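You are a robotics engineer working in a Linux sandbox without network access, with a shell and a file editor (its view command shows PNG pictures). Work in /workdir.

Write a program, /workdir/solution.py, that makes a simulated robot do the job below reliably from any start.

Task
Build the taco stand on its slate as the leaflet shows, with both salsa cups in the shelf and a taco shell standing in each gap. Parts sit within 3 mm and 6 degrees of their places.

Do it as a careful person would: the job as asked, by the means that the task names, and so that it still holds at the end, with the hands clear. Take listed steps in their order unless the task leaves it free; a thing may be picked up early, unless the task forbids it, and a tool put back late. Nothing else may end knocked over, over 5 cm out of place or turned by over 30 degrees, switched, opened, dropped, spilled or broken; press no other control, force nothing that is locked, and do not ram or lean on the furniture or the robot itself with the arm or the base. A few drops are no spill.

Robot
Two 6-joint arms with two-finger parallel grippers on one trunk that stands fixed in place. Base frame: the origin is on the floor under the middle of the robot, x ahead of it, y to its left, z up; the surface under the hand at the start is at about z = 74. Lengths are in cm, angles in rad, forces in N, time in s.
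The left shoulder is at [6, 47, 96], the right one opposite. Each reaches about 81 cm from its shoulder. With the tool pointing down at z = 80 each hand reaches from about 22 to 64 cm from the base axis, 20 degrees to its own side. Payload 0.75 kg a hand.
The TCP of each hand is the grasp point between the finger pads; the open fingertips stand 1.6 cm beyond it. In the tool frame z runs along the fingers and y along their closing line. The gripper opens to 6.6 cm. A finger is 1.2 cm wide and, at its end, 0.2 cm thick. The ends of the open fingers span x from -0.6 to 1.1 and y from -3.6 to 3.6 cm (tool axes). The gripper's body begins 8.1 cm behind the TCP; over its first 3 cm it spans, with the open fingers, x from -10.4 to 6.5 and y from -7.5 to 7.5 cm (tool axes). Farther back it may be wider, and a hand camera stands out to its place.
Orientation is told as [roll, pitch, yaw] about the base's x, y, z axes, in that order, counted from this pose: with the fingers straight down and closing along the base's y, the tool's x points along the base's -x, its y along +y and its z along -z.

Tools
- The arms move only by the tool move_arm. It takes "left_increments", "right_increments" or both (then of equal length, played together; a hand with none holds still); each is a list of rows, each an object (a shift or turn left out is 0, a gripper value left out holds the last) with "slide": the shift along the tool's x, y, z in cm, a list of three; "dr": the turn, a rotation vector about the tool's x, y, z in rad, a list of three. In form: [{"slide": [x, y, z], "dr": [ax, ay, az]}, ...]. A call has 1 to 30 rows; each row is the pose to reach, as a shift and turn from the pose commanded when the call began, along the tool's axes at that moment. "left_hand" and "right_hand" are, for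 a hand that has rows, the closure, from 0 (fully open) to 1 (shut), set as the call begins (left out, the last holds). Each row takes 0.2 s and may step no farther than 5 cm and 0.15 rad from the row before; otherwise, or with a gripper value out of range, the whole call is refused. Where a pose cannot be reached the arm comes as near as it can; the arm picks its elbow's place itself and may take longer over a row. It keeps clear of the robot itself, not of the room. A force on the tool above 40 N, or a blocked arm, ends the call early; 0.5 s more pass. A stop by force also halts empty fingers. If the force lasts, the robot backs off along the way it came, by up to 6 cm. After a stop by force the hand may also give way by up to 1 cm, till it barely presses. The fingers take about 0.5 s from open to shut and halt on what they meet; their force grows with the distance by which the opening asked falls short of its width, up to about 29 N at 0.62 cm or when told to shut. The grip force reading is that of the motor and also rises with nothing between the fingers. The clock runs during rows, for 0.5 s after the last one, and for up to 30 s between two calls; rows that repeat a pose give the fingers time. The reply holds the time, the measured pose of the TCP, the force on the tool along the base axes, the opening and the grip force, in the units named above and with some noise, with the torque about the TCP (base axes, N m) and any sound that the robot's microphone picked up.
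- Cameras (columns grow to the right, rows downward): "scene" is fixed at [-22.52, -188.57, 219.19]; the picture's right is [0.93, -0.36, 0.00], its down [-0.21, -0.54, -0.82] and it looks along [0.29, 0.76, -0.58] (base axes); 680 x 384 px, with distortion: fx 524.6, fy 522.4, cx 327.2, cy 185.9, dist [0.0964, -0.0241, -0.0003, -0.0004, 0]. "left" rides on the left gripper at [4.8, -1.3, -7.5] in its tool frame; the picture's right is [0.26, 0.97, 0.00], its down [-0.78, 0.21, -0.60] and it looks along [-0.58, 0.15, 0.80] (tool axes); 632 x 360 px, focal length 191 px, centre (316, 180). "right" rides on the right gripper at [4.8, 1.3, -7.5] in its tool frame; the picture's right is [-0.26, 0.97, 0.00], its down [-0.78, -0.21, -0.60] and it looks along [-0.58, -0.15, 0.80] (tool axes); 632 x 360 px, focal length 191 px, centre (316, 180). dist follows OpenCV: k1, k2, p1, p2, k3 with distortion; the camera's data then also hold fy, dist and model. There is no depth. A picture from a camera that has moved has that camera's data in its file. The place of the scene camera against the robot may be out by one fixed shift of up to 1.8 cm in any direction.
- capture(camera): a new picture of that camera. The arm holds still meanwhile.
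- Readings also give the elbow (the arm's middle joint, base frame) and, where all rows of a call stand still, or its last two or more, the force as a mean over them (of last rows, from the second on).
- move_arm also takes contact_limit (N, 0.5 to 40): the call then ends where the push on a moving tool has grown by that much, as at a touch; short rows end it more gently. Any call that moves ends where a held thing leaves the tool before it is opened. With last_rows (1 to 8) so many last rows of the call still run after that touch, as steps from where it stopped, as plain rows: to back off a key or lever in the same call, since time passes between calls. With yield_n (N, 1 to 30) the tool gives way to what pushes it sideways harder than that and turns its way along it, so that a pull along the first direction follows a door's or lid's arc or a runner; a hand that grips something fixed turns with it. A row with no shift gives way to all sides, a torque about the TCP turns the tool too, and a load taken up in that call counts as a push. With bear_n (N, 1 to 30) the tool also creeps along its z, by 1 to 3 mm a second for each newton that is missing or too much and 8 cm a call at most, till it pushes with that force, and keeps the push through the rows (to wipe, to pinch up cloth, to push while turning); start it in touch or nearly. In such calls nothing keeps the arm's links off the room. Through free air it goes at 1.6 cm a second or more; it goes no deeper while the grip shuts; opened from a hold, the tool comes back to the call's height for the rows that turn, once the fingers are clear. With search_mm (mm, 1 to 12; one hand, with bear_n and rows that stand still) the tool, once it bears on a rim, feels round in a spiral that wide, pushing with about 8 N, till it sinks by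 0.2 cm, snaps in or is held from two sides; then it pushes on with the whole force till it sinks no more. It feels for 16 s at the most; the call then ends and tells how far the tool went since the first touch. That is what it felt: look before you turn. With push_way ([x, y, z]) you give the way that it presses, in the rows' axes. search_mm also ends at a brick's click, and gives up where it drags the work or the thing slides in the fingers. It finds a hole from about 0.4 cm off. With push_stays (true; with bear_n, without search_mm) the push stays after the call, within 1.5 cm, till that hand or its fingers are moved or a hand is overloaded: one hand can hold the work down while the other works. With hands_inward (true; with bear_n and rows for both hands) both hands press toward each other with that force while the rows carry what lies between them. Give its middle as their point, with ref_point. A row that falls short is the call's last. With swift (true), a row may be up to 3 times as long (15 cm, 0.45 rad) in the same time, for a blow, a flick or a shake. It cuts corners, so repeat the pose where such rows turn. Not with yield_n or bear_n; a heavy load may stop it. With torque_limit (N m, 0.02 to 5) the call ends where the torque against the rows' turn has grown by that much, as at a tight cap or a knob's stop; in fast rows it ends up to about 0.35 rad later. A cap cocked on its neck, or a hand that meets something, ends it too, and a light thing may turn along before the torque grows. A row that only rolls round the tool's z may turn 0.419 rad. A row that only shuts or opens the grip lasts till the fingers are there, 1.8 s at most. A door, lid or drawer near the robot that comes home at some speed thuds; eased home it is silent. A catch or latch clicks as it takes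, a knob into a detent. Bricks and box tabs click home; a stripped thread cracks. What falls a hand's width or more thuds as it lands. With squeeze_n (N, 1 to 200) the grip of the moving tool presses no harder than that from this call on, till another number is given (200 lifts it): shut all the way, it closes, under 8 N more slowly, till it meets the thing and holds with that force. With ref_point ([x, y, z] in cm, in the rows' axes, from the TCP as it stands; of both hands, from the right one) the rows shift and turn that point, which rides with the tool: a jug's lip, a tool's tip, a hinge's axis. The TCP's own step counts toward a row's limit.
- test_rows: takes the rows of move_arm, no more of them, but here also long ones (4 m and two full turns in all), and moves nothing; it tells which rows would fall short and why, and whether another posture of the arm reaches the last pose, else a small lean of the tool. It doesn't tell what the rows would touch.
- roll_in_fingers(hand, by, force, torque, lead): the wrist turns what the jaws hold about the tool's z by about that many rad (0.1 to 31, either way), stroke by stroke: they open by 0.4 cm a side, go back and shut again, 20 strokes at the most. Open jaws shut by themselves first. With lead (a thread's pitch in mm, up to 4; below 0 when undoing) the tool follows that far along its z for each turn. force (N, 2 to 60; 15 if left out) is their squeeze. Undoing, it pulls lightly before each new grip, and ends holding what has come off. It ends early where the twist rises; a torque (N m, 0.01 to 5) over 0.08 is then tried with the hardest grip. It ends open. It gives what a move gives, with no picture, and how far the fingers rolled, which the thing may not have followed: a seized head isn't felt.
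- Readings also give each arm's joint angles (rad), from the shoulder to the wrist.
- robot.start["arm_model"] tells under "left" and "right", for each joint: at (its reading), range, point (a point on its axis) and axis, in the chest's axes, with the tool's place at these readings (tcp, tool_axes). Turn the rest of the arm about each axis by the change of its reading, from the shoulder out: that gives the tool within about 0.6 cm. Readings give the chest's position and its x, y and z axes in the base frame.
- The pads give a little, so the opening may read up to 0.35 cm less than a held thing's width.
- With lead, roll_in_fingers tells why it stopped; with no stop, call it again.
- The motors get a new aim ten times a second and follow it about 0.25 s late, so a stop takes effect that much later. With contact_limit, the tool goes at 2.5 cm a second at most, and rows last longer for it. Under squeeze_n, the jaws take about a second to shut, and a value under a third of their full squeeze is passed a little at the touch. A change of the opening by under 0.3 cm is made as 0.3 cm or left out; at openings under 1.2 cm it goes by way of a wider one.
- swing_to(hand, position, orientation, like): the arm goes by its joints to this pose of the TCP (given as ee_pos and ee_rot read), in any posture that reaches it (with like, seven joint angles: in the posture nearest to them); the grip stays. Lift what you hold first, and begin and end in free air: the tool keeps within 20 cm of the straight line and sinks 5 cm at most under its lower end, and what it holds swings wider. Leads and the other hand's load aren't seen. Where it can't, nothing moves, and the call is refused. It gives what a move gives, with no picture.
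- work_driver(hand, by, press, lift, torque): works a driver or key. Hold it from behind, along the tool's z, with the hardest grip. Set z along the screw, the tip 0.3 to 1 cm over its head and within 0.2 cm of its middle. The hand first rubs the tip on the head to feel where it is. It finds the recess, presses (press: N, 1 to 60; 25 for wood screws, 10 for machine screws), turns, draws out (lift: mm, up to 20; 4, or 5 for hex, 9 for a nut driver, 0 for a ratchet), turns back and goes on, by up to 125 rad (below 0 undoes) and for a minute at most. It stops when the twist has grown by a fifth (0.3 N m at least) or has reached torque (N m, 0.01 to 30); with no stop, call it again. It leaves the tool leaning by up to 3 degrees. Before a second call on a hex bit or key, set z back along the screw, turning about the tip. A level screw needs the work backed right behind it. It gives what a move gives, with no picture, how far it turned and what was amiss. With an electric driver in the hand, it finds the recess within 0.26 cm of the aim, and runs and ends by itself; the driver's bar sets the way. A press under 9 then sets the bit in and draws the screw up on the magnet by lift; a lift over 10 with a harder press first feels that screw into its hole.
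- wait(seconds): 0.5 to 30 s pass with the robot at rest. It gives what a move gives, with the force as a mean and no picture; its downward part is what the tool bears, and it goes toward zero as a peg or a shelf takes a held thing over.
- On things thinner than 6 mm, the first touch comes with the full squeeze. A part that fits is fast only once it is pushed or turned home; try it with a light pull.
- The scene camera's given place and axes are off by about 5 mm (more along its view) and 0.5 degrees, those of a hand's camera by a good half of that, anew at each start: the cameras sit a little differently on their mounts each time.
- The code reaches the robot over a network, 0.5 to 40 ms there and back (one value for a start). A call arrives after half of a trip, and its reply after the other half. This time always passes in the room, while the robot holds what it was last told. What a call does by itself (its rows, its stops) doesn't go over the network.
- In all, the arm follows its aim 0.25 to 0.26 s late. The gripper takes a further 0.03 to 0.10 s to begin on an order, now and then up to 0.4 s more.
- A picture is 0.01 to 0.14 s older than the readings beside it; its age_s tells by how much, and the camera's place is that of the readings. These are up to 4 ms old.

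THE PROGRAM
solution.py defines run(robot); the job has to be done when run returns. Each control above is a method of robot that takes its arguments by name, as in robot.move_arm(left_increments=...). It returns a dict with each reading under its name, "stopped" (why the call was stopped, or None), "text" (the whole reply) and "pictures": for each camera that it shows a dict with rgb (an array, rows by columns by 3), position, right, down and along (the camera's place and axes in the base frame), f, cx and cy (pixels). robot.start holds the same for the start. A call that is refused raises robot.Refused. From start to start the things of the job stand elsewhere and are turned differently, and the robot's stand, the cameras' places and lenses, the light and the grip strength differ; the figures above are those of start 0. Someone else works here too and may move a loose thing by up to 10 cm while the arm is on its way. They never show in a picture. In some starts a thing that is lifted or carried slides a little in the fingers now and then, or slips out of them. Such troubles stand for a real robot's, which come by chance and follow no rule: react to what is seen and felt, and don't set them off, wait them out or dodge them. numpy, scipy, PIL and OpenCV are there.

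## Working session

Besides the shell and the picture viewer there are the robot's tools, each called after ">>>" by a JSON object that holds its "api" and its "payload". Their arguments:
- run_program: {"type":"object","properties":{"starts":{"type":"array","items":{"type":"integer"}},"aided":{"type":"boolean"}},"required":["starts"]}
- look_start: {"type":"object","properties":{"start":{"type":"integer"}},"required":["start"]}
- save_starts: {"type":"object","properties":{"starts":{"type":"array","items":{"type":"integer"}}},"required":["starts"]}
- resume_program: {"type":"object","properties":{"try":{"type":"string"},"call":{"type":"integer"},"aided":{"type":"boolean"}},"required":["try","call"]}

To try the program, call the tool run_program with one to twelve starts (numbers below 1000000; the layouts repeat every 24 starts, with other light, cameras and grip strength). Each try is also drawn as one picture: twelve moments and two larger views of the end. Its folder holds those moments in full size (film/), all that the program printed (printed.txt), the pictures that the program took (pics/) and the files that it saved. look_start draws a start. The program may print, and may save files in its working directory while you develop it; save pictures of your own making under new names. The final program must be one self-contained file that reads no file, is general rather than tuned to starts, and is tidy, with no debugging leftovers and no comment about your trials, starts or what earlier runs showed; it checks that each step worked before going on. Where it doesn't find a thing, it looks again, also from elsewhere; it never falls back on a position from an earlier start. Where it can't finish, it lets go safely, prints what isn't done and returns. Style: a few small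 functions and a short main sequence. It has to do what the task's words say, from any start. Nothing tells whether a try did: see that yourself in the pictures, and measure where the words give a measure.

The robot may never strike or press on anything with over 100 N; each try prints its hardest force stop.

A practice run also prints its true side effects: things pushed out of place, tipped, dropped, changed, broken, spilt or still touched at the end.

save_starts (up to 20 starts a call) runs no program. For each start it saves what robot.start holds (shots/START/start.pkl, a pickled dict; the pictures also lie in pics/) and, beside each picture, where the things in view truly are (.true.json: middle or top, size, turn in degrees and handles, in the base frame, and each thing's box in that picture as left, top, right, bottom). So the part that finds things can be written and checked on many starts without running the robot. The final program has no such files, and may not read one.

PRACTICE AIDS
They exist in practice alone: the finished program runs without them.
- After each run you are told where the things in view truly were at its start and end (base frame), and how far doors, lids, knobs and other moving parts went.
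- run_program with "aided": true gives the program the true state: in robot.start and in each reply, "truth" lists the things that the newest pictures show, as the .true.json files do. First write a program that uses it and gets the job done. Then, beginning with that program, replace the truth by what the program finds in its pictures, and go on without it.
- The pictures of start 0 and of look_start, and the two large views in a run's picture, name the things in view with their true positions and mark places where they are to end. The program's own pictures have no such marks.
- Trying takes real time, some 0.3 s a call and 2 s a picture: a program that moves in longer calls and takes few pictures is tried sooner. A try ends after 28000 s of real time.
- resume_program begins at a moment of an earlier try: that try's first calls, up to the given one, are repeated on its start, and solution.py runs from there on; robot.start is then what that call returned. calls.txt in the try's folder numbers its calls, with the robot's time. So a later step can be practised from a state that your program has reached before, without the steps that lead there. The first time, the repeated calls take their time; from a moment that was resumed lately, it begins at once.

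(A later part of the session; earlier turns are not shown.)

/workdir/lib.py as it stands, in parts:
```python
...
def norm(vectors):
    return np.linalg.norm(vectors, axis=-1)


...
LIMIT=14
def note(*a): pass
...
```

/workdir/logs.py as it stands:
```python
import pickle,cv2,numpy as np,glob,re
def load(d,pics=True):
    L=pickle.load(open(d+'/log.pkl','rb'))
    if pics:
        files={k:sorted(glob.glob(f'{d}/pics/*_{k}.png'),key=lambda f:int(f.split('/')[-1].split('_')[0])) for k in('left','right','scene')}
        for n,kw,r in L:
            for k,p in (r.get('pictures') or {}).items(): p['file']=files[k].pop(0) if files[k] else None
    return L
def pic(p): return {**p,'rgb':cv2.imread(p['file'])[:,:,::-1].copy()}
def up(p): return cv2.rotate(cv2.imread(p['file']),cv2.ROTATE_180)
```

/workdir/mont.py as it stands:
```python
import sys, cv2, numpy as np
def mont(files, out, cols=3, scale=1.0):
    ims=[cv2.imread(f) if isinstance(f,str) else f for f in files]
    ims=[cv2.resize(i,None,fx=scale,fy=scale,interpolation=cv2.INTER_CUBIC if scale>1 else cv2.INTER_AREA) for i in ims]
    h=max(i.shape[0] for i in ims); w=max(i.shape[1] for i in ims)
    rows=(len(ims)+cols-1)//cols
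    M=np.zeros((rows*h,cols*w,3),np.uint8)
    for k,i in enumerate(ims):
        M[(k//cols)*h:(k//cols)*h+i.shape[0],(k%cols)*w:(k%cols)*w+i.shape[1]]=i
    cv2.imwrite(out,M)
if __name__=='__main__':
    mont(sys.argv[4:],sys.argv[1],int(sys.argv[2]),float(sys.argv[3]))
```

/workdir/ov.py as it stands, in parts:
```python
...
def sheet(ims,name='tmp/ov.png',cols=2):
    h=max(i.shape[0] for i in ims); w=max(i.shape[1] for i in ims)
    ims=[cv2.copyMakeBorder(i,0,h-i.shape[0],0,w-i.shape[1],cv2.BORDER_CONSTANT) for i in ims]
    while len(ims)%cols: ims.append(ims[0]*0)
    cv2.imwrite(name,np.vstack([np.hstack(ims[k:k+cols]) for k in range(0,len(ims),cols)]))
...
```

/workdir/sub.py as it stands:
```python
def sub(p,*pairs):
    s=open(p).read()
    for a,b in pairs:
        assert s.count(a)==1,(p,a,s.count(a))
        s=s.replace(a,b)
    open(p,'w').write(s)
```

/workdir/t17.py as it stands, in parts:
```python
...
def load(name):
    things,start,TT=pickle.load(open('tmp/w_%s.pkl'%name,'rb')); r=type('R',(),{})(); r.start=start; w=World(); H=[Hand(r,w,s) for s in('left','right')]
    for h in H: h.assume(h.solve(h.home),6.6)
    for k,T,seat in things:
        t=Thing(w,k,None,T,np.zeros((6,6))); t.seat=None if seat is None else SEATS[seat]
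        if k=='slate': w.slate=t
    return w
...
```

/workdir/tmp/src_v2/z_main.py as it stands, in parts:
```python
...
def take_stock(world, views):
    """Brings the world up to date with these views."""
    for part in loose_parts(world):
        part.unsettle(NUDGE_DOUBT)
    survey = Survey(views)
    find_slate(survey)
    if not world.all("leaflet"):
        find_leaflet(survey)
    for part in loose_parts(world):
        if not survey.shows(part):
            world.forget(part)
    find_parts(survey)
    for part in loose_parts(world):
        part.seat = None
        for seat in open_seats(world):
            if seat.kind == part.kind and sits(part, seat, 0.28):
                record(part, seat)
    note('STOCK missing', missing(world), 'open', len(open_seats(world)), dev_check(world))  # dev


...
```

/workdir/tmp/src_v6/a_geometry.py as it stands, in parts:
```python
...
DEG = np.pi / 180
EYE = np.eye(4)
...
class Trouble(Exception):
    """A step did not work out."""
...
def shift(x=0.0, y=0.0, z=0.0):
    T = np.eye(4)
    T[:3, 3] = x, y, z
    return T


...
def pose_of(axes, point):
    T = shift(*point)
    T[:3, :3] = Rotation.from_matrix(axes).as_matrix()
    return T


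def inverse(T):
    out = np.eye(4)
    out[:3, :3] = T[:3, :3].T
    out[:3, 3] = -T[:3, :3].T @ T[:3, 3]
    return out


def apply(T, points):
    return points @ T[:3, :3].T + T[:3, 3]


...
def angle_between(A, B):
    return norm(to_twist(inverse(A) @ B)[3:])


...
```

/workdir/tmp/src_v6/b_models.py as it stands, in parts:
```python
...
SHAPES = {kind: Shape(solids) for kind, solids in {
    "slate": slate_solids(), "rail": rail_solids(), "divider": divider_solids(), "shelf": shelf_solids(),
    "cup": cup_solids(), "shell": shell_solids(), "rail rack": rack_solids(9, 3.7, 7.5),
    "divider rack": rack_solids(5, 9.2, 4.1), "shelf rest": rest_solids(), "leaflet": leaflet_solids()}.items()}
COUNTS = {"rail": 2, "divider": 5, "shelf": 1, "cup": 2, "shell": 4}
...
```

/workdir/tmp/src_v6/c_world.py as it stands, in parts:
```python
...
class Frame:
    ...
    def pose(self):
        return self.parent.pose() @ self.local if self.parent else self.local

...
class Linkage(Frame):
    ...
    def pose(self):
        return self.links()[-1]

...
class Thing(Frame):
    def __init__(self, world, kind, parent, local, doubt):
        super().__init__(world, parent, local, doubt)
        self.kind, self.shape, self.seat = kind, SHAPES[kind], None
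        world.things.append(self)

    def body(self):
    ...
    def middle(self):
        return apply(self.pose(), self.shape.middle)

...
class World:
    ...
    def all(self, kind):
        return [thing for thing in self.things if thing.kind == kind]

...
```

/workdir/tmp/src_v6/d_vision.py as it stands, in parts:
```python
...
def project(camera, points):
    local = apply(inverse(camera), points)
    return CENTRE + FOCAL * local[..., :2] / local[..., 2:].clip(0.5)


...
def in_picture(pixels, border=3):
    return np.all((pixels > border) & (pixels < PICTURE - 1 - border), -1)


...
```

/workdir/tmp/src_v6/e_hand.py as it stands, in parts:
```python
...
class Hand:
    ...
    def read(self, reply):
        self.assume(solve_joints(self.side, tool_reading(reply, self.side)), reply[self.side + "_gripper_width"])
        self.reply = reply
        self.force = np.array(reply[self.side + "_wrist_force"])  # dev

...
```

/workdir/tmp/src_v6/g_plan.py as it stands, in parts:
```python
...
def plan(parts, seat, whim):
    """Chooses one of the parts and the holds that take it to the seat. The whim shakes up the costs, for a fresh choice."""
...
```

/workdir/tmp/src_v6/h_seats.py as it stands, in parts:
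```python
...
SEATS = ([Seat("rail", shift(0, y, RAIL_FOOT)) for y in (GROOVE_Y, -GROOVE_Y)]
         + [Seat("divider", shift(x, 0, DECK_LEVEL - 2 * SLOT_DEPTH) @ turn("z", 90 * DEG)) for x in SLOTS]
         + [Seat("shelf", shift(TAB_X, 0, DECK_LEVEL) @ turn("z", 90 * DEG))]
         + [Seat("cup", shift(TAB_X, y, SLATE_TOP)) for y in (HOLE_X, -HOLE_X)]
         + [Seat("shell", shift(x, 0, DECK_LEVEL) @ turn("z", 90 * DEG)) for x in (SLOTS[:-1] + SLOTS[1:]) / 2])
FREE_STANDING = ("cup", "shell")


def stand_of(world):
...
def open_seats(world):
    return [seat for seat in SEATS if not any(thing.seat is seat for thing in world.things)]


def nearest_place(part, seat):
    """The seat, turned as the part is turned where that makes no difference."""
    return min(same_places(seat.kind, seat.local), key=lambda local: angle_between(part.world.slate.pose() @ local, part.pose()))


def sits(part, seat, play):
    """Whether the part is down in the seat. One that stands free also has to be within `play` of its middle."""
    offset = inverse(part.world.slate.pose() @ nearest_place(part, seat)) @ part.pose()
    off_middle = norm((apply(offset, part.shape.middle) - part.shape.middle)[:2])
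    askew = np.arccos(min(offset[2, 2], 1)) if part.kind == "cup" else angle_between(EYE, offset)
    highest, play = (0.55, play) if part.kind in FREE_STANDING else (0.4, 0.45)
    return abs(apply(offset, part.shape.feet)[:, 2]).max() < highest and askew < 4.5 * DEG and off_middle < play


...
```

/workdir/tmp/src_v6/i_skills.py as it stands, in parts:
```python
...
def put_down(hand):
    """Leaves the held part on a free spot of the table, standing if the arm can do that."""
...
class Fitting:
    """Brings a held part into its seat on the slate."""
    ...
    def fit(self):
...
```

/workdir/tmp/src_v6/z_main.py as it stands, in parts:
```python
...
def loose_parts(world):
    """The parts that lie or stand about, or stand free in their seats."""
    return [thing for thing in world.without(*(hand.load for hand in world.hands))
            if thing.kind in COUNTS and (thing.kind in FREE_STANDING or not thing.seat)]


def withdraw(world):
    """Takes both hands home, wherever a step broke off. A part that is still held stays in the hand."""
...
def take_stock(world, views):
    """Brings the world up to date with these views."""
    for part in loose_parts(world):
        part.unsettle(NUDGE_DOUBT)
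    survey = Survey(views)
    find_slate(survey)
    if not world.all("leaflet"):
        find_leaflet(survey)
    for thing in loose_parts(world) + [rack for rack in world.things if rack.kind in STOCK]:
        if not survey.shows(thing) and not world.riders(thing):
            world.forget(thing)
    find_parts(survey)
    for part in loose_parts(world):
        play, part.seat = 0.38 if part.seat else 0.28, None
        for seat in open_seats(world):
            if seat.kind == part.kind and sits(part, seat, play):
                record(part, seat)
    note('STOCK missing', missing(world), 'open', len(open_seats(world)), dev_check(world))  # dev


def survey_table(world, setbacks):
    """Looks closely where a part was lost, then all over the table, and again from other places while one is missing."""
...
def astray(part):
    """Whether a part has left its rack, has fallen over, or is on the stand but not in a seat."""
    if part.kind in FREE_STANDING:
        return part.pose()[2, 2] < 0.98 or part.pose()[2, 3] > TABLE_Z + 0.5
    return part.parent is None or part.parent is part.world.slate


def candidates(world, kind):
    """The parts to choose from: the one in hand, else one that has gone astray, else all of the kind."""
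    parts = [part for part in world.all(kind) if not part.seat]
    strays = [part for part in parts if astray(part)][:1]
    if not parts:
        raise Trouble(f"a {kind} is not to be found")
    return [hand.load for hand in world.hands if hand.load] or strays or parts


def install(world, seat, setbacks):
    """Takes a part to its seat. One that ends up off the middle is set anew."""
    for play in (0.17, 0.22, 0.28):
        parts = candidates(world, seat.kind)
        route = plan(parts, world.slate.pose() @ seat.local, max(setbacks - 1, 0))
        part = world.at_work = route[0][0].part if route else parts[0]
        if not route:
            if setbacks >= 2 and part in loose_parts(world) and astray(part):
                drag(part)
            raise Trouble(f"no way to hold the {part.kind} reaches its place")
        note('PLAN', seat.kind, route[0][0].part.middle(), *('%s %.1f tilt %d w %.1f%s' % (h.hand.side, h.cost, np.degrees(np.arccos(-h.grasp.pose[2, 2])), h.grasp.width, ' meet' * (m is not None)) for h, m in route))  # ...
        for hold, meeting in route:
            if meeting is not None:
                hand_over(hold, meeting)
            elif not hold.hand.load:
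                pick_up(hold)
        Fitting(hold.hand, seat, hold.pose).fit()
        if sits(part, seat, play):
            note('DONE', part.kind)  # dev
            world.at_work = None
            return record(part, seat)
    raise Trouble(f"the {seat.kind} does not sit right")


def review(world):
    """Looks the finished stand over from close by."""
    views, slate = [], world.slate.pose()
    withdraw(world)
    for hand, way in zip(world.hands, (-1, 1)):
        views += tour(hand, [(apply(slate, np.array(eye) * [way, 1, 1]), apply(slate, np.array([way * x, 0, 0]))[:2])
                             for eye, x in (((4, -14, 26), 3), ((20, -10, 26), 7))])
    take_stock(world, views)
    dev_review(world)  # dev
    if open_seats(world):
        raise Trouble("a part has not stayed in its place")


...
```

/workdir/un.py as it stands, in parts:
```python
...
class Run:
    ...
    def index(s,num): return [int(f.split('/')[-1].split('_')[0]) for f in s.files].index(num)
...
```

```bash
cd /workdir; grep -n "PLAN cup" -A33 runs/018_start94/notes.txt | cut -d' ' -f1,3- | cut -c1-250 | head -75 | grep -v "press" | sed 's/div[0-9./]* \?//g; s/rai[0-9./]* \?//g'
```

```text
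194:[380 PLAN cup [42.32 -24.44 76.55] right 0.2 tilt 30 w 4.2 right 1.0 tilt 30 w 4.2
195-[383 look | r she0.75/110 cup0.44/46 cup0.43/54
196-[386 look | r she0.76/80 cup0.45/40 cup0.43/47
197-[388 shut cup right off [0.05 0.12 0.01] [-0.08 -0.16 -0.09] width 4.05 F [0.5 0.8 -0.9]
198-[390 look | r cup0.70/36
199-[395 look | l sla0.65/63 she0.61/171 | r sla0.68/70 she0.66/158 cup0.58/47
200-[395 off [0.08 0.32 6.98] [1.23 0.21 0.33] TRUE [-0.05 0.59 7.16] err [0.14 -0.32 -0.18] tilt 1
201-[398 look | l sla0.66/64 she0.62/146 | r sla0.65/61 she0.67/194 cup0.52/51
202-[398 off [0.14 0.11 4.11] [0.08 -0.35 0.56] TRUE [0.01 0.37 4.26] err [0.12 -0.27 -0.15] tilt 0
208-[406 look | l sla0.66/63 she0.58/136 | r sla0.42/51 she0.55/244 cup0.28/47
209-[408 look | l sla0.67/62 she0.59/136 | r sla0.45/50 she0.54/246 cup0.32/45
210-[408 off [0.13 -0.24 0.37] [-1.43 -0.67 0.13] TRUE [-0.11 0.29 0.46] err [0.21 -0.47 -0.09] tilt 0
211-[409 centre [-0.13 0.24 -0.15] -> [0.05 0.1 0.28] [-0.6 -0.52 0.26]
212-[410 centre [-0.05 -0.1 -0. ] -> [0.05 0.04 0.34] [-0.7 -0.57 0.27]
213-[411 centre [-0.05 -0.04 -0.12] -> [0.07 0. 0.36] [-0.8 -0.63 0.33]
214-[412 centre [-0.07 -0. -0.14] -> [0.01 -0.09 0.4 ] [-0.95 -0.71 0.27]
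215-[413 centre [-0.01 0.09 -0.18] -> [0.09 -0.13 0.29] [-1.25 -0.88 0.27]
216-[414 centre [-0.09 0.13 -0. ] -> [0.03 -0.03 0.27] [-0.9 -0.81 0.44]
217-[416 look | l sla0.63/65 she0.53/133 | r sla0.48/62 she0.50/252 cup0.34/44
218-[416 off [-0. -0.15 0.25] [-0.9 -0.6 0.37] TRUE [-0.19 0.41 0.36] err [0.16 -0.53 -0.11] tilt 1
219-[417 centre [0. 0.15 -0. ] -> [0.05 0. 0.24] [-0.48 -0.78 0.5 ]
220-[421 look | l sla0.58/62 she0.50/137 cup0.63/39 | r sla0.59/85 she0.47/197 cup0.45/63
221-[421 SET cup [-0.15 0.23 -0.01] [0.31 0.11 0.58] TRUE [-0.17 0.51 -0.04] err [0.02 -0.29 0.04] tilt 0
222:[423 PLAN cup [59.75 -11.1 78.12] right 1.0 tilt 30 w 4.2 right 0.9 tilt 30 w 4.2
223-[426 look | r sla0.62/76 she0.46/142 she0.60/51 cup0.59/64
224-[429 look | r sla0.61/81 she0.51/171 cup0.53/59 she0.61/35
225-[432 shut cup right off [-0.13 0.09 -0.16] [-0.06 -0.13 0.06] width 4.08 F [3.4 2.1 1.3]
226-[434 look | r cup0.40/52
227-[438 look | l sla0.66/62 she0.60/172 | r sla0.66/68 she0.59/141 cup0.65/50
228-[438 off [0.06 0.32 7.47] [-0.15 0.33 1.13] TRUE [-0.07 0.65 7.65] err [0.14 -0.32 -0.18] tilt 0
229-[441 look | l sla0.63/64 she0.60/150 | r sla0.64/61 she0.56/192 cup0.44/56
230-[441 off [0.03 -0.12 3.93] [-0.28 -0.14 -0.03] TRUE [-0.15 0.26 4.05] err [0.17 -0.37 -0.12] tilt 0
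236-[449 look | l sla0.65/63 she0.58/136 | r sla0.43/57 she0.57/238 cup0.51/44
237-[449 off [-0.05 0.02 0.45] [-0.07 -0.34 0.03] TRUE [-0.23 0.38 0.55] err [0.17 -0.36 -0.1 ] tilt 0
238-[450 centre [0.05 -0.02 -0.23] -> [0. -0.05 0.39] [-0.32 -0.48 -0.01]
239-[451 centre [-0. 0.05 -0.17] -> [0.03 -0.05 0.31] [-0.45 -0.6 -0.09]
240-[452 centre [-0.03 0.05 -0. ] -> [0.08 -0.05 0.42] [-0.39 -0.61 -0.24]
241-[453 centre [-0.08 0.05 -0.2 ] -> [-0.01 0.17 -0.05] [-0.24 -0.65 -0.17]
242-[454 centre [0.01 -0.17 0.27] -> [0.02 0.03 0.22] [-0.28 -0.83 -0.37]
243-[456 look | l sla0.64/63 she0.57/136 | r sla0.44/55 she0.55/245 cup0.51/45
244-[456 off [0.03 0. 0.24] [-0.28 -0.76 -0.34] TRUE [-0.13 0.36 0.35] err [0.12 -0.35 -0.12] tilt 1
245-[460 look | l sla0.65/63 she0.55/139 cup0.61/44 | r sla0.55/73 she0.54/186 cup0.57/59
246-[460 SET cup [-0.17 0.2 -0.01] [0.17 0.02 -0.35] TRUE [-0.23 0.38 -0.05] err [0.06 -0.19 0.04] tilt 0
247-[462 DONE cup
248:[462 PLAN cup [48.79 -20.89 76.54] right 0.0 tilt 14 w 4.2 right 0.9 tilt 14 w 4.2
249-[465 look | r she0.75/47 cup0.67/77 sla0.57/20
250-[469 look | r cup0.57/67 sla0.61/26
251-[471 shut cup right off [0.04 0.11 -0.13] [-0.38 -0. 0.18] width 4.0 F [-2. -1.2 -0.1]
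252-[473 look | r cup0.32/42
253-[477 look | l sla0.60/59 she0.69/127 cup0.71/41 cup0.75/18 | r sla0.56/164 she0.56/253 cup0.59/20 cup0.59/66
254-[477 off [0.1 -0.19 6.92] [-1.72 -0.54 0.53] TRUE [0.19 -0.06 7.06] err [-0.12 -0.06 -0.14] tilt 2
255-[480 look | l sla0.60/59 she0.68/105 cup0.72/38 cup0.49/21 | r sla0.59/152 she0.55/235 cup0.58/66
256-[480 off [-0.07 0.15 4.31] [0.15 -0.02 0.54] TRUE [0.09 0.05 4.36] err [-0.16 0.09 -0.05] tilt 0
262-[488 look | l sla0.62/53 she0.68/86 cup0.72/39 cup0.58/35 | r sla0.61/137 she0.54/205 cup0.55/48
263-[488 off [0.13 0.01 0.6 ] [0.67 -1.27 -0.24] TRUE [0.19 -0.06 0.56] err [-0.11 0.03 0.05] tilt 0
264-[489 centre [-0.13 -0.01 -0.38] -> [-0.04 -0.1 0.38] [0.25 -0.73 -0.11]
265-[490 centre [0.04 0.1 -0.16] -> [0.01 0.02 0.17] [0.25 -0.73 -0.22]
266-[492 look | l sla0.65/52 she0.69/81 cup0.75/37 cup0.66/37 | r sla0.61/128 she0.55/205 cup0.55/47
267-[492 off [0.05 0.02 0.23] [0.48 -1.06 -0.19] TRUE [0.09 -0.05 0.16] err [-0.09 0.05 0.07] tilt 1
268-[493 centre [-0.05 -0.02 -0. ] -> [0.09 -0.04 0.25] [0.31 -1.19 -0.11]
```

```bash
cd /workdir; export OMP_NUM_THREADS=1; cat > cmp2.py <<'EOF'
from lib import *
import pickle,sys
np.set_printoptions(precision=3,suppress=True,linewidth=200,floatmode='fixed',sign=' ')
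rows=sum((pickle.load(open(f,'rb')) for f in sys.argv[1:]),[])
E,R,S=(np.array([r[k] for r in rows]) for k in(1,2,3))
for name,idx in(('rail',[0,1]),('divider',[2,3,4,5,6]),('shelf',[7]),('cup far',[8]),('cup near',[9]),('shell',[10,11,12,13])):
    e,r,s=(X[:,idx,:2].reshape(-1,2) for X in(E,R,S)); ok=np.isfinite(s[:,0])|(name in('rail','divider','shelf'))
    e,r,s=e[ok],r[ok],s[ok]
    print('%-9s T mean'%name,e.mean(0),'sd',e.std(0),'| R mean',r.mean(0),'sd',r.std(0),'| T-R',(e-r).mean(0),(e-r).std(0),'| T-S',(e-s).mean(0),(e-s).std(0),'| R-S',(r-s).std(0))
for (d,e,r,s) in rows:
    for i in range(10,14):
        if max(norm(e[i,:2]),norm(r[i,:2]))>0.18: print(d[5:],i,'T',e[i,:2],'R',r[i,:2],'S',s[i,:2])
EOF
python cmp2.py tmp/cmp1.pkl tmp/cmp2.pkl
```

```text
rail      T mean [-0.032  0.007] sd [ 0.061  0.044] | R mean [-0.010 -0.005] sd [ 0.040  0.019] | T-R [-0.022  0.012] [ 0.053  0.042] | T-S [ nan  nan] [ nan  nan] | R-S [ nan  nan]
divider   T mean [-0.030  0.009] sd [ 0.059  0.051] | R mean [-0.010  0.022] sd [ 0.051  0.030] | T-R [-0.020 -0.014] [ 0.061  0.047] | T-S [ nan  nan] [ nan  nan] | R-S [ nan  nan]
shelf     T mean [-0.039  0.002] sd [ 0.062  0.056] | R mean [-0.020  0.016] sd [ 0.035  0.034] | T-R [-0.020 -0.014] [ 0.040  0.039] | T-S [ nan  nan] [ nan  nan] | R-S [ nan  nan]
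cup far   T mean [ 0.014 -0.028] sd [ 0.105  0.099] | R mean [ 0.046 -0.014] sd [ 0.069  0.072] | T-R [-0.032 -0.014] [ 0.058  0.055] | T-S [ 0.000  0.007] [ 0.071  0.069] | R-S [ 0.041  0.061]
cup near  T mean [-0.077  0.034] sd [ 0.068  0.080] | R mean [-0.035  0.044] sd [ 0.052  0.064] | T-R [-0.042 -0.011] [ 0.055  0.046] | T-S [-0.052  0.013] [ 0.056  0.055] | R-S [ 0.046  0.031]
shell     T mean [-0.003  0.024] sd [ 0.067  0.075] | R mean [ 0.029  0.034] sd [ 0.065  0.071] | T-R [-0.032 -0.010] [ 0.057  0.058] | T-S [-0.014  0.014] [ 0.063  0.065] | R-S [ 0.050  0.062]
018_start109 10 T [ 0.160  0.120] R [ 0.092  0.102] S [ 0.071  0.011]
018_start91 11 T [ 0.076 -0.081] R [ 0.231 -0.145] S [ 0.078 -0.093]
018_start95 11 T [-0.014  0.277] R [ 0.059  0.332] S [ 0.048  0.179]
018_start95 12 T [ 0.041  0.120] R [ 0.141  0.202] S [ 0.094  0.160]
019_start123 12 T [ 0.102  0.121] R [ 0.135  0.129] S [ 0.069  0.097]
022_start131 12 T [ 0.099  0.195] R [ 0.047  0.125] S [ 0.065  0.021]
022_start131 13 T [ 0.100  0.115] R [ 0.084  0.163] S [ 0.058  0.042]
022_start146 12 T [-0.093  0.169] R [-0.063  0.137] S [-0.070  0.032]
022_start154 12 T [-0.203 -0.031] R [-0.076 -0.045] S [-0.113 -0.097]
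```

```bash
cd /workdir; cat runs/0{18,19,20,22,23}_*/pics/000_{left,right}.json | tr '}' '\n' | grep -o '"f".*"cy": [0-9.]*' | sort | uniq -c; grep -l dist runs/02*/pics/000_left.json | wc -l; for d in 022_start131:12 018_start95:11 022_start146:12; do echo $d; grep -B4 "SET shell" runs/${d%:*}/notes.txt | cut -d' ' -f1,3- | cut -c1-200 | grep -v "centre\|press"; done
```

```text
    120 "f": 191.2, "cx": 316.0, "cy": 180.0
0
022_start131:12
[972 look | r div0.70/83 sla0.63/17 div0.56/82 she0.69/150 div0.64/67 div0.70/16 | l rai0.66/27 sla0.62/51 she0.29/178 div0.56/99 div0.46/80 rai0.50/59 div0.60/97 div0.67/56 div0.70/24 cup0.67/23
[972 off [0.02 -0.04 0.24] [-0.4 0.29 -0.65] TRUE [0.2 -0.1 0.12] err [-0.16 0.08 0.12] tilt 0
[976 look | r div0.67/83 sla0.61/17 div0.54/82 she0.72/167 div0.63/67 div0.69/15 | l rai0.62/46 sla0.61/53 div0.48/88 she0.38/191 div0.47/59 rai0.40/49 div0.64/76 div0.64/46 cup0.57/22 she0.51/20 div0
[976 SET shell [0.03 -0.01 0.05] [-0.3 0.36 -0.52] TRUE [0.2 0. 0.02] err [-0.15 0. 0.03] tilt 0
--
[1024 look | r sla0.67/59 rai0.64/17 she0.58/50 div0.69/74 div0.50/70 she0.69/58 | l sla0.47/53 rai0.42/51 rai0.56/76 she0.61/123 div0.44/65 div0.49/113 she0.54/255 div0.43/41 div0.60/128 she0.32/207 
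[1024 off [-0. 0.03 0.2 ] [0.19 -0.54 0.16] TRUE [0.1 -0.1 0.12] err [-0.13 0.12 0.08] tilt 1
[1028 look | r sla0.69/64 rai0.65/17 she0.60/56 div0.66/74 div0.50/71 she0.68/75 | l sla0.43/77 rai0.43/74 rai0.51/89 she0.63/139 she0.48/236 div0.37/124 div0.51/91 div0.24/32 div0.64/105 she0.32/175 
[1028 SET shell [-0.01 0.11 0.02] [0. 0.06 -0.74] TRUE [0.1 0. 0.02] err [-0.1 0.11 -0. ] tilt 0
--
[1068 look | l sla0.49/86 rai0.60/27 rai0.57/44 she0.68/71 she0.42/130 she0.41/105 div0.48/34 div0.37/42 div0.54/23 div0.64/55 div0.36/57 she0.51/99 cup0.60/48 cup0.61/17 | r sla0.47/87 rai0.56/59 rai
[1068 SET shell [-0.05 0.02 0. ] [-0.45 0.4 0.01] TRUE [-0.2 0.08 0.02] err [0.18 -0.04 -0.01] tilt 0
--
[1154 look | l rai0.39/22 sla0.38/23 she0.68/99 rai0.34/27 she0.41/139 she0.45/133 div0.41/30 div0.35/46 she0.56/141 div0.22/59 div0.50/21 she0.49/110 cup0.58/48 | r sla0.49/73 rai0.47/81 rai0.48/81 s
[1154 off [-0.03 0.02 0.23] [-0.29 0.19 0.08] TRUE [-0.1 0.1 0.22] err [0.08 -0.06 0.02] tilt 0
[1158 look | l rai0.41/23 sla0.37/23 she0.69/100 rai0.34/26 she0.42/138 div0.39/16 she0.45/133 div0.39/30 div0.38/45 she0.56/141 div0.24/59 div0.51/21 she0.55/127 cup0.59/50 | r sla0.54/120 rai0.46/68
[1158 SET shell [-0.06 0.01 0.02] [-0.9 0.37 0.23] TRUE [-0.1 0.1 0.02] err [0.06 -0.04 -0. ] tilt 0
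018_start95:11
[589 look | l sla0.57/79 rai0.48/24 she0.57/25 div0.24/37 div0.63/57 div0.67/128 she0.66/195 cup0.36/28 cup0.70/24 | r sla0.41/88 rai0.44/99 rai0.44/46 she0.58/246 div0.27/58 div0.43/88 div0.47/114 di
[589 SET shell [-0.05 0.19 0.05] [1.27 -0.36 -0.65] TRUE [0. 0.17 0.02] err [-0.07 -0.05 0.03] tilt 0
--
[617 look | l sla0.42/102 rai0.43/21 rai0.50/19 she0.64/42 she0.60/142 div0.45/49 div0.65/51 div0.67/92 she0.52/130 cup0.58/36 | r sla0.59/43 rai0.49/64 rai0.52/100 she0.45/227 she0.55/200 div0.28/91 
[617 off [-0.03 0.02 0.18] [-0.52 0.37 0.23] TRUE [-0.18 0.01 0.02] err [0.17 0.03 0.16] tilt 0
[621 look | l sla0.45/100 rai0.50/21 rai0.56/17 she0.63/44 div0.45/53 she0.61/144 div0.66/55 div0.69/92 she0.53/145 cup0.52/35 cup0.69/25 | r sla0.44/93 rai0.53/72 rai0.49/139 she0.56/171 div0.30/78 d
[621 SET shell [-0.16 -0. 0.04] [-1.05 -0.34 0.62] TRUE [-0.18 0.01 0.02] err [0. 0.04 0.03] tilt 0
--
[663 look | l sla0.42/97 rai0.56/22 rai0.59/16 she0.63/44 she0.62/145 div0.51/53 div0.66/55 div0.69/89 she0.53/145 cup0.54/38 cup0.71/24 | r sla0.37/84 rai0.54/76 rai0.47/135 she0.53/175 div0.28/82 di
[663 SET shell [-0.19 0.02 0.04] [-0.24 0.35 0.3 ] TRUE [-0.25 -0.02 0.02] err [0.08 0.05 0.02] tilt 0
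--
[695 look | l rai0.52/20 sla0.33/66 she0.66/56 she0.57/136 div0.59/52 she0.59/153 div0.64/65 she0.49/133 cup0.60/42 | r sla0.51/45 rai0.51/79 rai0.42/106 she0.48/245 she0.45/231 she0.51/199 div0.35/12
[695 off [-0.02 -0.03 0.22] [0.82 1.11 0.13] TRUE [-0.08 -0.15 0.12] err [0.12 0.08 0.1 ] tilt 2
[699 look | l rai0.52/19 sla0.34/65 she0.67/55 she0.57/138 div0.58/53 she0.59/154 div0.64/65 cup0.58/40 she0.53/145 cup0.68/24 | r sla0.39/86 rai0.48/86 rai0.44/111 she0.44/203 she0.52/196 div0.35/109
[699 SET shell [-0.16 0.1 0.02] [0.11 0.03 0.17] TRUE [-0.2 -0.08 0.02] err [0.04 0.17 0. ] tilt 0
--
[727 look | l rai0.51/21 sla0.34/68 she0.67/52 she0.55/137 div0.58/49 she0.61/157 div0.63/68 she0.51/130 cup0.59/42 | r sla0.46/50 rai0.54/77 rai0.44/105 she0.44/227 she0.52/198 div0.35/118 she0.47/24
[727 off [0.05 0.01 0.24] [0.06 -0.2 0.5 ] TRUE [-0.08 -0.07 0.12] err [0.11 0.08 0.12] tilt 1
[731 look | l rai0.51/21 sla0.35/68 she0.66/50 she0.55/138 div0.62/52 she0.60/155 div0.64/67 cup0.62/41 she0.57/143 cup0.68/23 | r sla0.44/80 rai0.54/83 rai0.45/89 she0.42/198 she0.53/193 div0.33/109 
[731 SET shell [-0.15 0.12 0.02] [-0.07 -0.22 0.5 ] TRUE [-0.1 0.03 0.02] err [-0.06 0.09 0.01] tilt 0
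--
[762 look | l rai0.50/20 sla0.33/66 she0.67/50 she0.55/134 div0.56/52 she0.59/152 div0.64/67 she0.50/130 cup0.59/46 | r sla0.49/50 rai0.43/106 rai0.55/76 she0.42/220 she0.52/198 she0.44/244 div0.38/11
[762 off [0.03 -0. 0.32] [-0.38 0.06 0.11] TRUE [-0.1 0.03 0.22] err [0.13 -0.01 0.1 ] tilt 0
[766 look | l rai0.48/20 sla0.37/66 she0.64/50 she0.57/139 div0.60/53 she0.59/154 div0.64/65 cup0.58/45 she0.53/146 cup0.70/27 | r sla0.46/77 rai0.42/91 rai0.52/84 she0.43/197 she0.53/192 div0.31/108 
[766 SET shell [-0.08 0.03 0.05] [-0.81 0.04 0.46] TRUE [-0.1 0.03 0.02] err [0.02 0.04 0.03] tilt 0
--
[790 off [-0.05 -0.01 0.25] [0.04 0.59 -0.05] TRUE [-0.08 0.01 0.21] err [0.07 -0.02 0.04] tilt 1
[792 look | l sla0.33/35 she0.62/43 she0.59/157 she0.54/134 she0.52/139 she0.62/131 cup0.40/53 div0.46/42 | r sla0.51/72 rai0.44/76 rai0.54/68 she0.41/192 div0.25/120 she0.47/185 she0.57/214 she0.41/2
[792 off [-0.04 -0.01 0.27] [0.07 0.58 -0.05] TRUE [-0.08 0.01 0.21] err [0.07 -0.02 0.06] tilt 1
[796 look | l sla0.32/33 she0.60/47 she0.55/139 she0.58/156 she0.51/140 cup0.50/56 she0.64/145 div0.44/41 | r sla0.49/84 rai0.48/62 rai0.48/66 she0.41/196 she0.46/185 she0.53/188 div0.27/109 div0.25/3
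[796 SET shell [-0.03 -0.09 0.04] [0.54 0.22 0.19] TRUE [-0.08 0.01 0.01] err [0.07 -0.13 0.03] tilt 0
022_start146:12
[630 look | l sla0.39/51 rai0.37/28 rai0.59/16 she0.57/25 div0.29/32 div0.52/53 div0.63/148 she0.60/200 cup0.65/32 cup0.68/27 | r sla0.36/117 rai0.35/95 rai0.47/111 div0.23/58 div0.31/91 div0.19/20 sh
[630 SET shell [-0.07 -0.01 0.05] [0.55 0.01 -0.88] TRUE [0. -0.01 0.02] err [-0.07 -0.03 0.03] tilt 0
--
[662 look | l sla0.51/98 rai0.55/43 rai0.49/31 she0.67/39 she0.47/119 div0.52/31 div0.26/36 div0.59/48 div0.52/19 div0.37/53 she0.42/86 cup0.65/27 | r sla0.36/79 rai0.54/71 rai0.44/112 she0.57/175 div
[662 off [-0.05 -0.01 0.3 ] [-0.01 0.06 -0.3 ] TRUE [-0.03 -0. 0.22] err [-0.02 -0. 0.08] tilt 1
[666 look | l sla0.50/96 rai0.56/37 rai0.57/57 she0.67/71 she0.47/119 div0.51/32 div0.64/59 div0.27/36 div0.62/54 div0.36/53 cup0.65/49 she0.51/98 | r sla0.39/105 rai0.38/75 rai0.45/97 she0.60/147 div
[666 SET shell [-0.08 0.01 0.02] [-0.66 -0.33 -0.07] TRUE [-0.12 0.02 0.02] err [0.02 0.03 0. ] tilt 0
--
[748 look | l rai0.45/18 sla0.39/61 she0.68/68 she0.40/128 div0.62/65 she0.56/147 div0.34/18 div0.41/51 she0.47/121 cup0.63/55 | r sla0.51/21 rai0.51/57 rai0.46/75 she0.66/187 div0.39/108 div0.57/148 
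[748 off [0.02 0.03 0.23] [-0.93 -0.48 0.07] TRUE [0.19 0.19 0.22] err [-0.2 -0.11 0.01] tilt 1
[752 look | l rai0.43/19 sla0.36/58 she0.69/68 she0.43/129 div0.60/67 she0.56/147 div0.31/18 div0.42/51 she0.52/136 cup0.61/55 | r sla0.49/48 rai0.55/55 rai0.46/74 she0.62/240 div0.34/120 div0.36/129 
[752 SET shell [0.04 0.09 0.04] [0.38 -0.17 0.26] TRUE [0.17 0.09 0.02] err [-0.14 -0.02 0.02] tilt 0
--
[794 look | l sla0.51/28 she0.66/81 she0.44/130 she0.48/142 she0.43/112 div0.25/20 div0.17/31 cup0.61/47 she0.57/136 div0.52/27 | r rai0.53/45 sla0.44/62 rai0.45/65 she0.59/233 div0.30/136 she0.56/191
[794 SET shell [-0. -0.02 0.05] [-0.03 0.27 -0.12] TRUE [-0.17 -0.01 0.02] err [0.18 -0.01 0.03] tilt 0
```

```bash
cd /workdir; cat > tmp/e1.py <<'EOF'
from sub import sub
sub('src/c_world.py',
("""        self.kind, self.shape, self.seat = kind, SHAPES[kind], None
""","""        self.kind, self.shape, self.seat = kind, SHAPES[kind], None
        self.allowance, self.checks = np.zeros(3), 0
"""))
sub('src/h_seats.py',
('''FREE_STANDING = ("cup", "shell")
''','''FREE_STANDING = ("cup", "shell")
PLAYS = (0.17, 0.21, 0.24, 0.27, 0.3)
'''),
('''def sits(part, seat, play):
    """Whether the part is down in the seat. One that stands free also has to be within `play` of its middle."""
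    offset = inverse(part.world.slate.pose() @ nearest_place(part, seat)) @ part.pose()
    off_middle = norm((apply(offset, part.shape.middle) - part.shape.middle)[:2])
    askew = np.arccos(min(offset[2, 2], 1)) if part.kind == "cup" else angle_between(EYE, offset)
    highest, play = (0.55, play) if part.kind in FREE_STANDING else (0.4, 0.45)
    return abs(apply(offset, part.shape.feet)[:, 2]).max() < highest and askew < 4.5 * DEG and off_middle < play
''','''def miss(part, seat):
    """How far the part is beside the seat, in the slate's axes."""
    return (apply(inverse(part.world.slate.pose()), part.middle()) - apply(seat.local, part.shape.middle)) * [1, 1, 0]


def sits(part, seat, play=0.45):
    """Whether the part is down in the seat. One that stands free also has to be within `play` of its middle."""
    offset = inverse(part.world.slate.pose() @ nearest_place(part, seat)) @ part.pose()
    askew = np.arccos(min(offset[2, 2], 1)) if part.kind == "cup" else angle_between(EYE, offset)
    highest, play = (0.55, play) if part.kind in FREE_STANDING else (0.4, 0.45)
    return abs(apply(offset, part.shape.feet)[:, 2]).max() < highest and askew < 4.5 * DEG and norm(miss(part, seat)) < play


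def passes(part, seat):
    """Checks a part closely. The first checks are stricter than the task is, since the pictures err a little."""
    part.checks += 1
    note('CHECK', part.kind, part.checks, miss(part, seat), 'allowance', part.allowance)  # dev
    return sits(part, seat, PLAYS[min(part.checks, len(PLAYS)) - 1])
'''))
sub('src/z_main.py',
('''        play, part.seat = 0.38 if part.seat else 0.28, None
        for seat in open_seats(world):
            if seat.kind == part.kind and sits(part, seat, play):
''','''        part.seat = None
        for seat in open_seats(world):
            if seat.kind == part.kind and sits(part, seat):
'''),
('''def candidates(world, kind):
    """The parts to choose from: the one in hand, else one that has gone astray, else all of the kind."""
    parts = [part for part in world.all(kind) if not part.seat]
    strays = [part for part in parts if astray(part)][:1]
    if not parts:
        raise Trouble(f"a {kind} is not to be found")
''','''def candidates(world, seat):
    """The parts to choose from: the one in hand, else the nearest that has gone astray, else all of the kind."""
    parts = sorted((part for part in world.all(seat.kind) if not part.seat), key=lambda part: norm(miss(part, seat)))
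    strays = [part for part in parts if astray(part)][:1]
    if not parts:
        raise Trouble(f"a {seat.kind} is not to be found")
'''),
('''    """Takes a part to its seat. One that ends up off the middle is set anew."""
    for play in (0.17, 0.22, 0.28):
        parts = candidates(world, seat.kind)
        route = plan(parts, world.slate.pose() @ seat.local, max(setbacks - 1, 0))
''','''    """Takes a part to its seat. One that has ended up off the middle is set anew, with an allowance for that."""
    for _ in PLAYS:
        parts = candidates(world, seat)
        if sits(parts[0], seat):
            parts[0].allowance = np.clip(parts[0].allowance - 0.7 * miss(parts[0], seat), -0.2, 0.2)
        aim = seat._replace(local=shift(*parts[0].allowance) @ seat.local)
        route = plan(parts, world.slate.pose() @ aim.local, max(setbacks - 1, 0))
'''),
('''        Fitting(hold.hand, seat, hold.pose).fit()
        if sits(part, seat, play):
''','''        Fitting(hold.hand, aim, hold.pose).fit()
        if passes(part, seat):
'''),
('''    """Looks the finished stand over from close by."""''','''    """Looks the stand over from close by. A part that does not pass no longer counts as seated."""'''),
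('''    if open_seats(world):
        raise Trouble("a part has not stayed in its place")
''','''    for part in loose_parts(world):
        if part.seat and not passes(part, part.seat):
            part.seat = None


def fill(world, seats, setbacks):
    """Fills the seats in their order. Parts that stand free are then looked over, and set anew if need be."""
    for _ in PLAYS:
        for seat in seats:
            if not is_taken(world, seat):
                if len(SEATS) - len(open_seats(world)) >= LIMIT: return  # dev
                install(world, seat, setbacks)
                setbacks = 0
        review(world)
        if all(is_taken(world, seat) for seat in seats):
            return
    raise Trouble("a part does not stay in its place")
'''))
EOF
python tmp/e1.py; sed -n '/^def fill/,$p' src/z_main.py
```

```text
def fill(world, seats, setbacks):
    """Fills the seats in their order. Parts that stand free are then looked over, and set anew if need be."""
    for _ in PLAYS:
        for seat in seats:
            if not is_taken(world, seat):
                if len(SEATS) - len(open_seats(world)) >= LIMIT: return  # dev
                install(world, seat, setbacks)
                setbacks = 0
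        review(world)
        if all(is_taken(world, seat) for seat in seats):
            return
    raise Trouble("a part does not stay in its place")


def build(world, setbacks):
    """Goes on with the job from whatever state it is in."""
    withdraw(world)
    survey_table(world, setbacks)
    for hand in world.hands:
        if hand.load and setbacks % 3 == 0:
            put_down(hand)
    held = [hand.load.kind for hand in world.hands if hand.load]
    for seat in sorted(open_seats(world), key=lambda seat: seat.kind not in held):
        if len(SEATS) - len(open_seats(world)) >= LIMIT: return  # dev
        install(world, seat, setbacks)
        setbacks = 0
    review(world)


def give_up(world):
    try:
        withdraw(world)
        for hand in world.hands:
            if hand.load:
                put_down(hand)
                go_home(hand)
    except Trouble as trouble:
        print("Stopped where it is:", trouble)
    print("Not done:", ", ".join(seat.kind for seat in open_seats(world)) or "the last check")


def run(robot):
    world = World()
    for side in ("left", "right"):
        Hand(robot, world, side)
    setbacks, fewest_open = 0, len(SEATS)
    while setbacks <= PATIENCE:
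        try:
            build(world, setbacks)
            return print("The taco stand is built.")
        except Trouble as trouble:
            print("Setback:", trouble)
            note('TROUBLE', trouble)  # dev
        setbacks = 1 if len(open_seats(world)) < fewest_open else setbacks + 1
        fewest_open = min(fewest_open, len(open_seats(world)))
    give_up(world)
```

```bash
cd /workdir; python - <<'EOF'
from sub import sub
s=open('src/z_main.py').read()
a=s.index('def fill(world'); b=s.index('def give_up')
s=s[:a]+'''def next_seat(world):
    """The first open seat, or the first one for a part that is in hand."""
    held = [hand.load.kind for hand in world.hands if hand.load]
    return min(open_seats(world), key=lambda seat: seat.kind not in held)


def build(world, setbacks):
    """Goes on with the job from whatever state it is in. The stand is looked over before the shells and at the end."""
    withdraw(world)
    survey_table(world, setbacks)
    for hand in world.hands:
        if hand.load and setbacks % 3 == 0:
            put_down(hand)
    for _ in range(2 * len(SEATS)):
        if len(SEATS) - len(open_seats(world)) >= LIMIT + (LIMIT == 14): return  # dev
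        if open_seats(world):
            install(world, next_seat(world), setbacks)
            setbacks = 0
        if [seat.kind for seat in open_seats(world)] in (["shell"] * COUNTS["shell"], []):
            review(world)
            if not open_seats(world):
                return
    raise Trouble("the parts do not stay in their places")


'''+s[b:]
open('src/z_main.py','w').write(s)
EOF
./dev.sh; python fake.py | tail -2; grep -h "INJECT\|TROUBLE\|STOCK\|DRAG\|seek cup" runs/022_start122/notes.txt | cut -c1-170 | tail -50; cat t16.py
```

```text
Not done: rail, rail, divider, divider, divider, divider, divider, shelf, cup, cup, shell, shell, shell, shell
calls 239 wall 25 sim 356 done 0
[1030 2110s] seek cup None
[1030 2110s] STOCK missing ['cup'] open 5 (0.5, 'shell')
[1054 2177s] seek cup None
[1054 2177s] STOCK missing ['cup'] open 5 (0.5, 'shell')
[1078 2244s] seek cup ('101 0.37', array([50.94, -19.83, 76.85]), array([-0.01, 0. , 1. ]))
[1078 2244s] STOCK missing [] open 5 (10.1, 'cup')
[1080 2279s] TROUBLE the cup is not where it was
[1116 2339s] seek cup None
[1116 2339s] STOCK missing ['cup'] open 5 (0.4, 'shell')
[1140 2406s] seek cup None
[1140 2406s] STOCK missing ['cup'] open 5 (0.4, 'slate')
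[1164 2475s] seek cup None
[1164 2475s] STOCK missing ['cup'] open 5 (0.4, 'slate')
[1164 2475s] TROUBLE a cup is not to be found
[1199 2561s] seek cup ('30 0.55', array([43.37, -9.77, 77.48]), array([-0.34, 0.93, 0.13]))
[1199 2561s] STOCK missing [] open 5 (19.5, 'cup')
[1201 2595s] TROUBLE the cup is not where it was
[1238 2663s] seek cup None
[1238 2663s] STOCK missing ['cup'] open 5 (0.5, 'shell')
[1262 2730s] seek cup ('44 0.36', array([46.62, -12.97, 79.19]), array([-0.12, 0.68, -0.72]))
[1262 2730s] STOCK missing [] open 5 (15.5, 'cup')
[1262 2730s] DRAG cup right [46.31 -13.23 78.86] [-5.64 -2.05 0. ]
[1264 2764s] TROUBLE the cup is not where it was
[1301 2828s] seek cup None
[1301 2828s] STOCK missing ['cup'] open 5 (0.4, 'slate')
[1325 2895s] seek cup None
[1325 2895s] STOCK missing ['cup'] open 5 (0.4, 'slate')
[1349 2964s] seek cup None
[1349 2964s] STOCK missing ['cup'] open 5 (0.5, 'shell')
[1349 2964s] TROUBLE a cup is not to be found
[1385 3055s] seek cup None
[1385 3055s] STOCK missing ['cup'] open 5 (0.5, 'shell')
[1409 3124s] seek cup ('15 0.45', array([43.06, -8.69, 75.89]), array([-0.48, 0.87, 0.13]))
[1409 3124s] STOCK missing [] open 5 (20.4, 'cup')
[1417 3167s] TROUBLE the cup is not where it was
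[1456 3238s] seek cup None
[1456 3238s] STOCK missing ['cup'] open 5 (0.5, 'shell')
[1480 3305s] seek cup None
[1480 3305s] STOCK missing ['cup'] open 5 (0.5, 'shell')
[1504 3372s] seek cup ('42 0.40', array([46.01, -12.43, 79.46]), array([-0.12, 0.64, -0.76]))
[1504 3372s] STOCK missing [] open 5 (15.6, 'cup')
[1504 3372s] DRAG cup right [46.35 -12.7 79.04] [-5.64 -2.05 0. ]
[1506 3406s] TROUBLE the cup is not where it was
[1543 3471s] seek cup None
[1543 3471s] STOCK missing ['cup'] open 5 (0.4, 'shell')
[1567 3538s] seek cup None
[1567 3538s] STOCK missing ['cup'] open 5 (0.4, 'shell')
[1591 3606s] seek cup None
[1591 3606s] STOCK missing ['cup'] open 5 (0.5, 'shell')
[1591 3606s] TROUBLE a cup is not to be found
from wr import *
d,kind,call,x,y=sys.argv[1:6]
w,V,TT=world_at(d,int(call))
for t in w.all(kind):
    if norm(t.middle()[:2]-[float(x),float(y)])<float(sys.argv[6]): w.things.remove(t)
print([(k,t['yaw'],t['tilt']) for k,t in TT.items() if k[0]==kind])
lib.VERBOSE=True; take_stock(w,V)
for t in w.all(kind): print(t.middle(),t.pose()[:3,2])
```

```bash
cd /workdir; export OMP_NUM_THREADS=1; cat near.py wr.py; grep -n "INJECT" runs/0*/notes.txt | grep cup | cut -c1-150; grep -h "INJECT cup" -A8 runs/022_start122/notes.txt | cut -c1-170
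```

```text
"""crop of the best view of a lost part: python near.py run:kind[:call] ..."""
from rp import *
from ov import sheet
ims=[]
for a in sys.argv[1:]:
    d,kind,x,y,*c=a.split(':'); L=logs.load('runs/'+d); end=int(c[0]) if c else len(L); P=np.array([float(x),float(y),75.])
    caps=[(i,kw['camera'],r) for i,(n,kw,r) in enumerate(L[:end]) if n=='capture'][-11:]; S=[]
    for i,side,r in caps:
        cam=tool_reading(r,side) if side+'_ee_pos' in r else None
        p=r['pictures'][side]; C=pose_of(np.c_[p['right'],p['down'],p['along']],p['position']); u=project(C,P)
        if in_picture(u,30) and u[1]<260: S.append((norm(C[:3,3]-P),u,p))
        T=[t for t in r.get('truth') or [] if KIND.get(t['name'])==kind and norm(np.array(t['centre'][:2])-P[:2])<4]
        if T: tt=T[0]
    print(a,tt['centre'],tt['yaw'],tt['tilt'])
    for dist,u,p in sorted(S,key=lambda s:s[0])[:2]:
        im=cv2.imread(p['file']); im=cv2.getRectSubPix(im,(220,150),tuple(map(float,u))); ims.append(cv2.rotate(cv2.resize(im,None,fx=1.6,fy=1.6,interpolation=cv2.INTER_CUBIC),cv2.ROTATE_180))
sheet(ims,'tmp/ov.png',4)
"""world at a late tour of a run"""
from rp import *
import re,lib
def world_at(d,call=None):
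    d='runs/'+d; L=logs.load(d); w,V,TT=replay(d,L=L); lib.note=lambda *a:0; take_stock(w,V)
    N=[(int(l[1:].split()[0]),l) for l in open(d+'/notes.txt') if re.match(r'\[\d',l)]
    stocks=[k for k,l in N if ' STOCK ' in l and (call is None or k<=call)]; end=stocks[-1]
    done=sum(' DONE ' in l for k,l in N if k<end)
    caps=[i for i,(n,kw,r) in enumerate(L[:end+1]) if n=='capture'][-11:]
    w,V,TT=replay(d,caps[0]-1,11,w,L)
    for h in w.hands: h.read(L[end][2])
    S=Survey(V)
    for t in loose_parts(w):
        if not S.shows(t): w.things.remove(t)
    for seat in SEATS[:done]: t=Thing(w,seat.kind,w.slate,seat.local,spread(.1,.1,.05,.5,.5,.5)); t.seat=seat
    for k in COUNTS:
        while len(w.all(k))>COUNTS[k]: w.things.remove(w.all(k)[0])
    lib.note=note; take_stock(w,V); return w,V,TT
if __name__=='__main__':
    for a in sys.argv[1:]:
        d,*c=a.split(':'); w,V,TT=world_at(d,int(c[0]) if c else None); print(a,missing(w),errors(w,TT)[:2])
        pickle.dump(([(t.kind,t.pose(),t.seat and [s is t.seat for s in SEATS].index(True)) for t in w.things],w.hands[0].robot.start,{k:v for k,v in TT.items()}),open('tmp/w_%s.pkl'%a.replace(':','_'),'wb'))
runs/019_start123/notes.txt:212:[493 888s] INJECT cup right [45.49 -37.08 79.56]
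runs/019_start124/notes.txt:226:[447 810s] INJECT cup right [28.72 -26.85 79.6 ]
runs/019_start125/notes.txt:180:[343 619s] INJECT cup right [34.09 -26.99 79.81]
runs/022_start122/notes.txt:248:[621 1134s] INJECT cup right [49.31 -31.79 83.35]
runs/022_start147/notes.txt:264:[697 1333s] INJECT cup right [60.22 -30.35 79.09]
runs/022_start149/notes.txt:223:[470 822s] INJECT cup right [47.96 -47.43 83.45]
runs/022_start152/notes.txt:233:[525 949s] INJECT cup right [30.54 -19.72 83.85]
runs/022_start154/notes.txt:181:[325 565s] INJECT cup right [38.87 -28.02 83.99]
[621 1134s] INJECT cup right [49.31 -31.79 83.35]
[623 1140s] TROUBLE injected drop
[661 1202s] seek cup None
[661 1202s] STOCK missing ['cup'] open 6 (0.3, 'slate')
[685 1269s] seek cup None
[685 1269s] STOCK missing ['cup'] open 6 (0.4, 'slate')
[709 1336s] seek cup ('12 0.47', array([54.05, -19.09, 75.89]), array([0.08, 0.99, 0.13]))
[709 1336s] STOCK missing [] open 6 (15.5, 'cup')
[709 1336s] TROUBLE no way to hold the cup reaches its place
```

```bash
cd /workdir; export OMP_NUM_THREADS=1; cat > closev.py <<'EOF'
"""crops of all views between two calls that show a spot"""
from rp import *
from ov import sheet
d,x,y,a,b=sys.argv[1:6]; L=logs.load('runs/'+d); P=np.array([float(x),float(y),76.]); ims=[]
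for i,(n,kw,r) in enumerate(L):
    if n=='capture' and int(a)<=i<=int(b):
        p=r['pictures'][kw['camera']]; C=pose_of(np.c_[p['right'],p['down'],p['along']],p['position']); u=project(C,P)
        if in_picture(u,20) and norm(C[:3,3]-P)<45:
            im=cv2.getRectSubPix(cv2.imread(p['file']),(130,100),tuple(map(float,u))); im=cv2.rotate(cv2.resize(im,None,fx=2.5,fy=2.5,interpolation=cv2.INTER_CUBIC),cv2.ROTATE_180)
            cv2.putText(im,str(i),(5,20),0,.6,(0,0,255),2); ims.append(im)
            T=[t for t in r.get('truth') or [] if norm(np.array(t['centre'][:2])-P[:2])<4]
print(T); sheet(ims[:12],'tmp/ov.png',4)
EOF
python closev.py 022_start122 47.8 -35.3 623 661
```

```text
[{'name': 'salsa cup', 'centre': [47.8, -35.3, 75.9], 'size': [4.2, 4.2, 5.0], 'yaw': 123.0, 'tilt': 85, 'foot_top_z': [73.1, 78.7]}]
```

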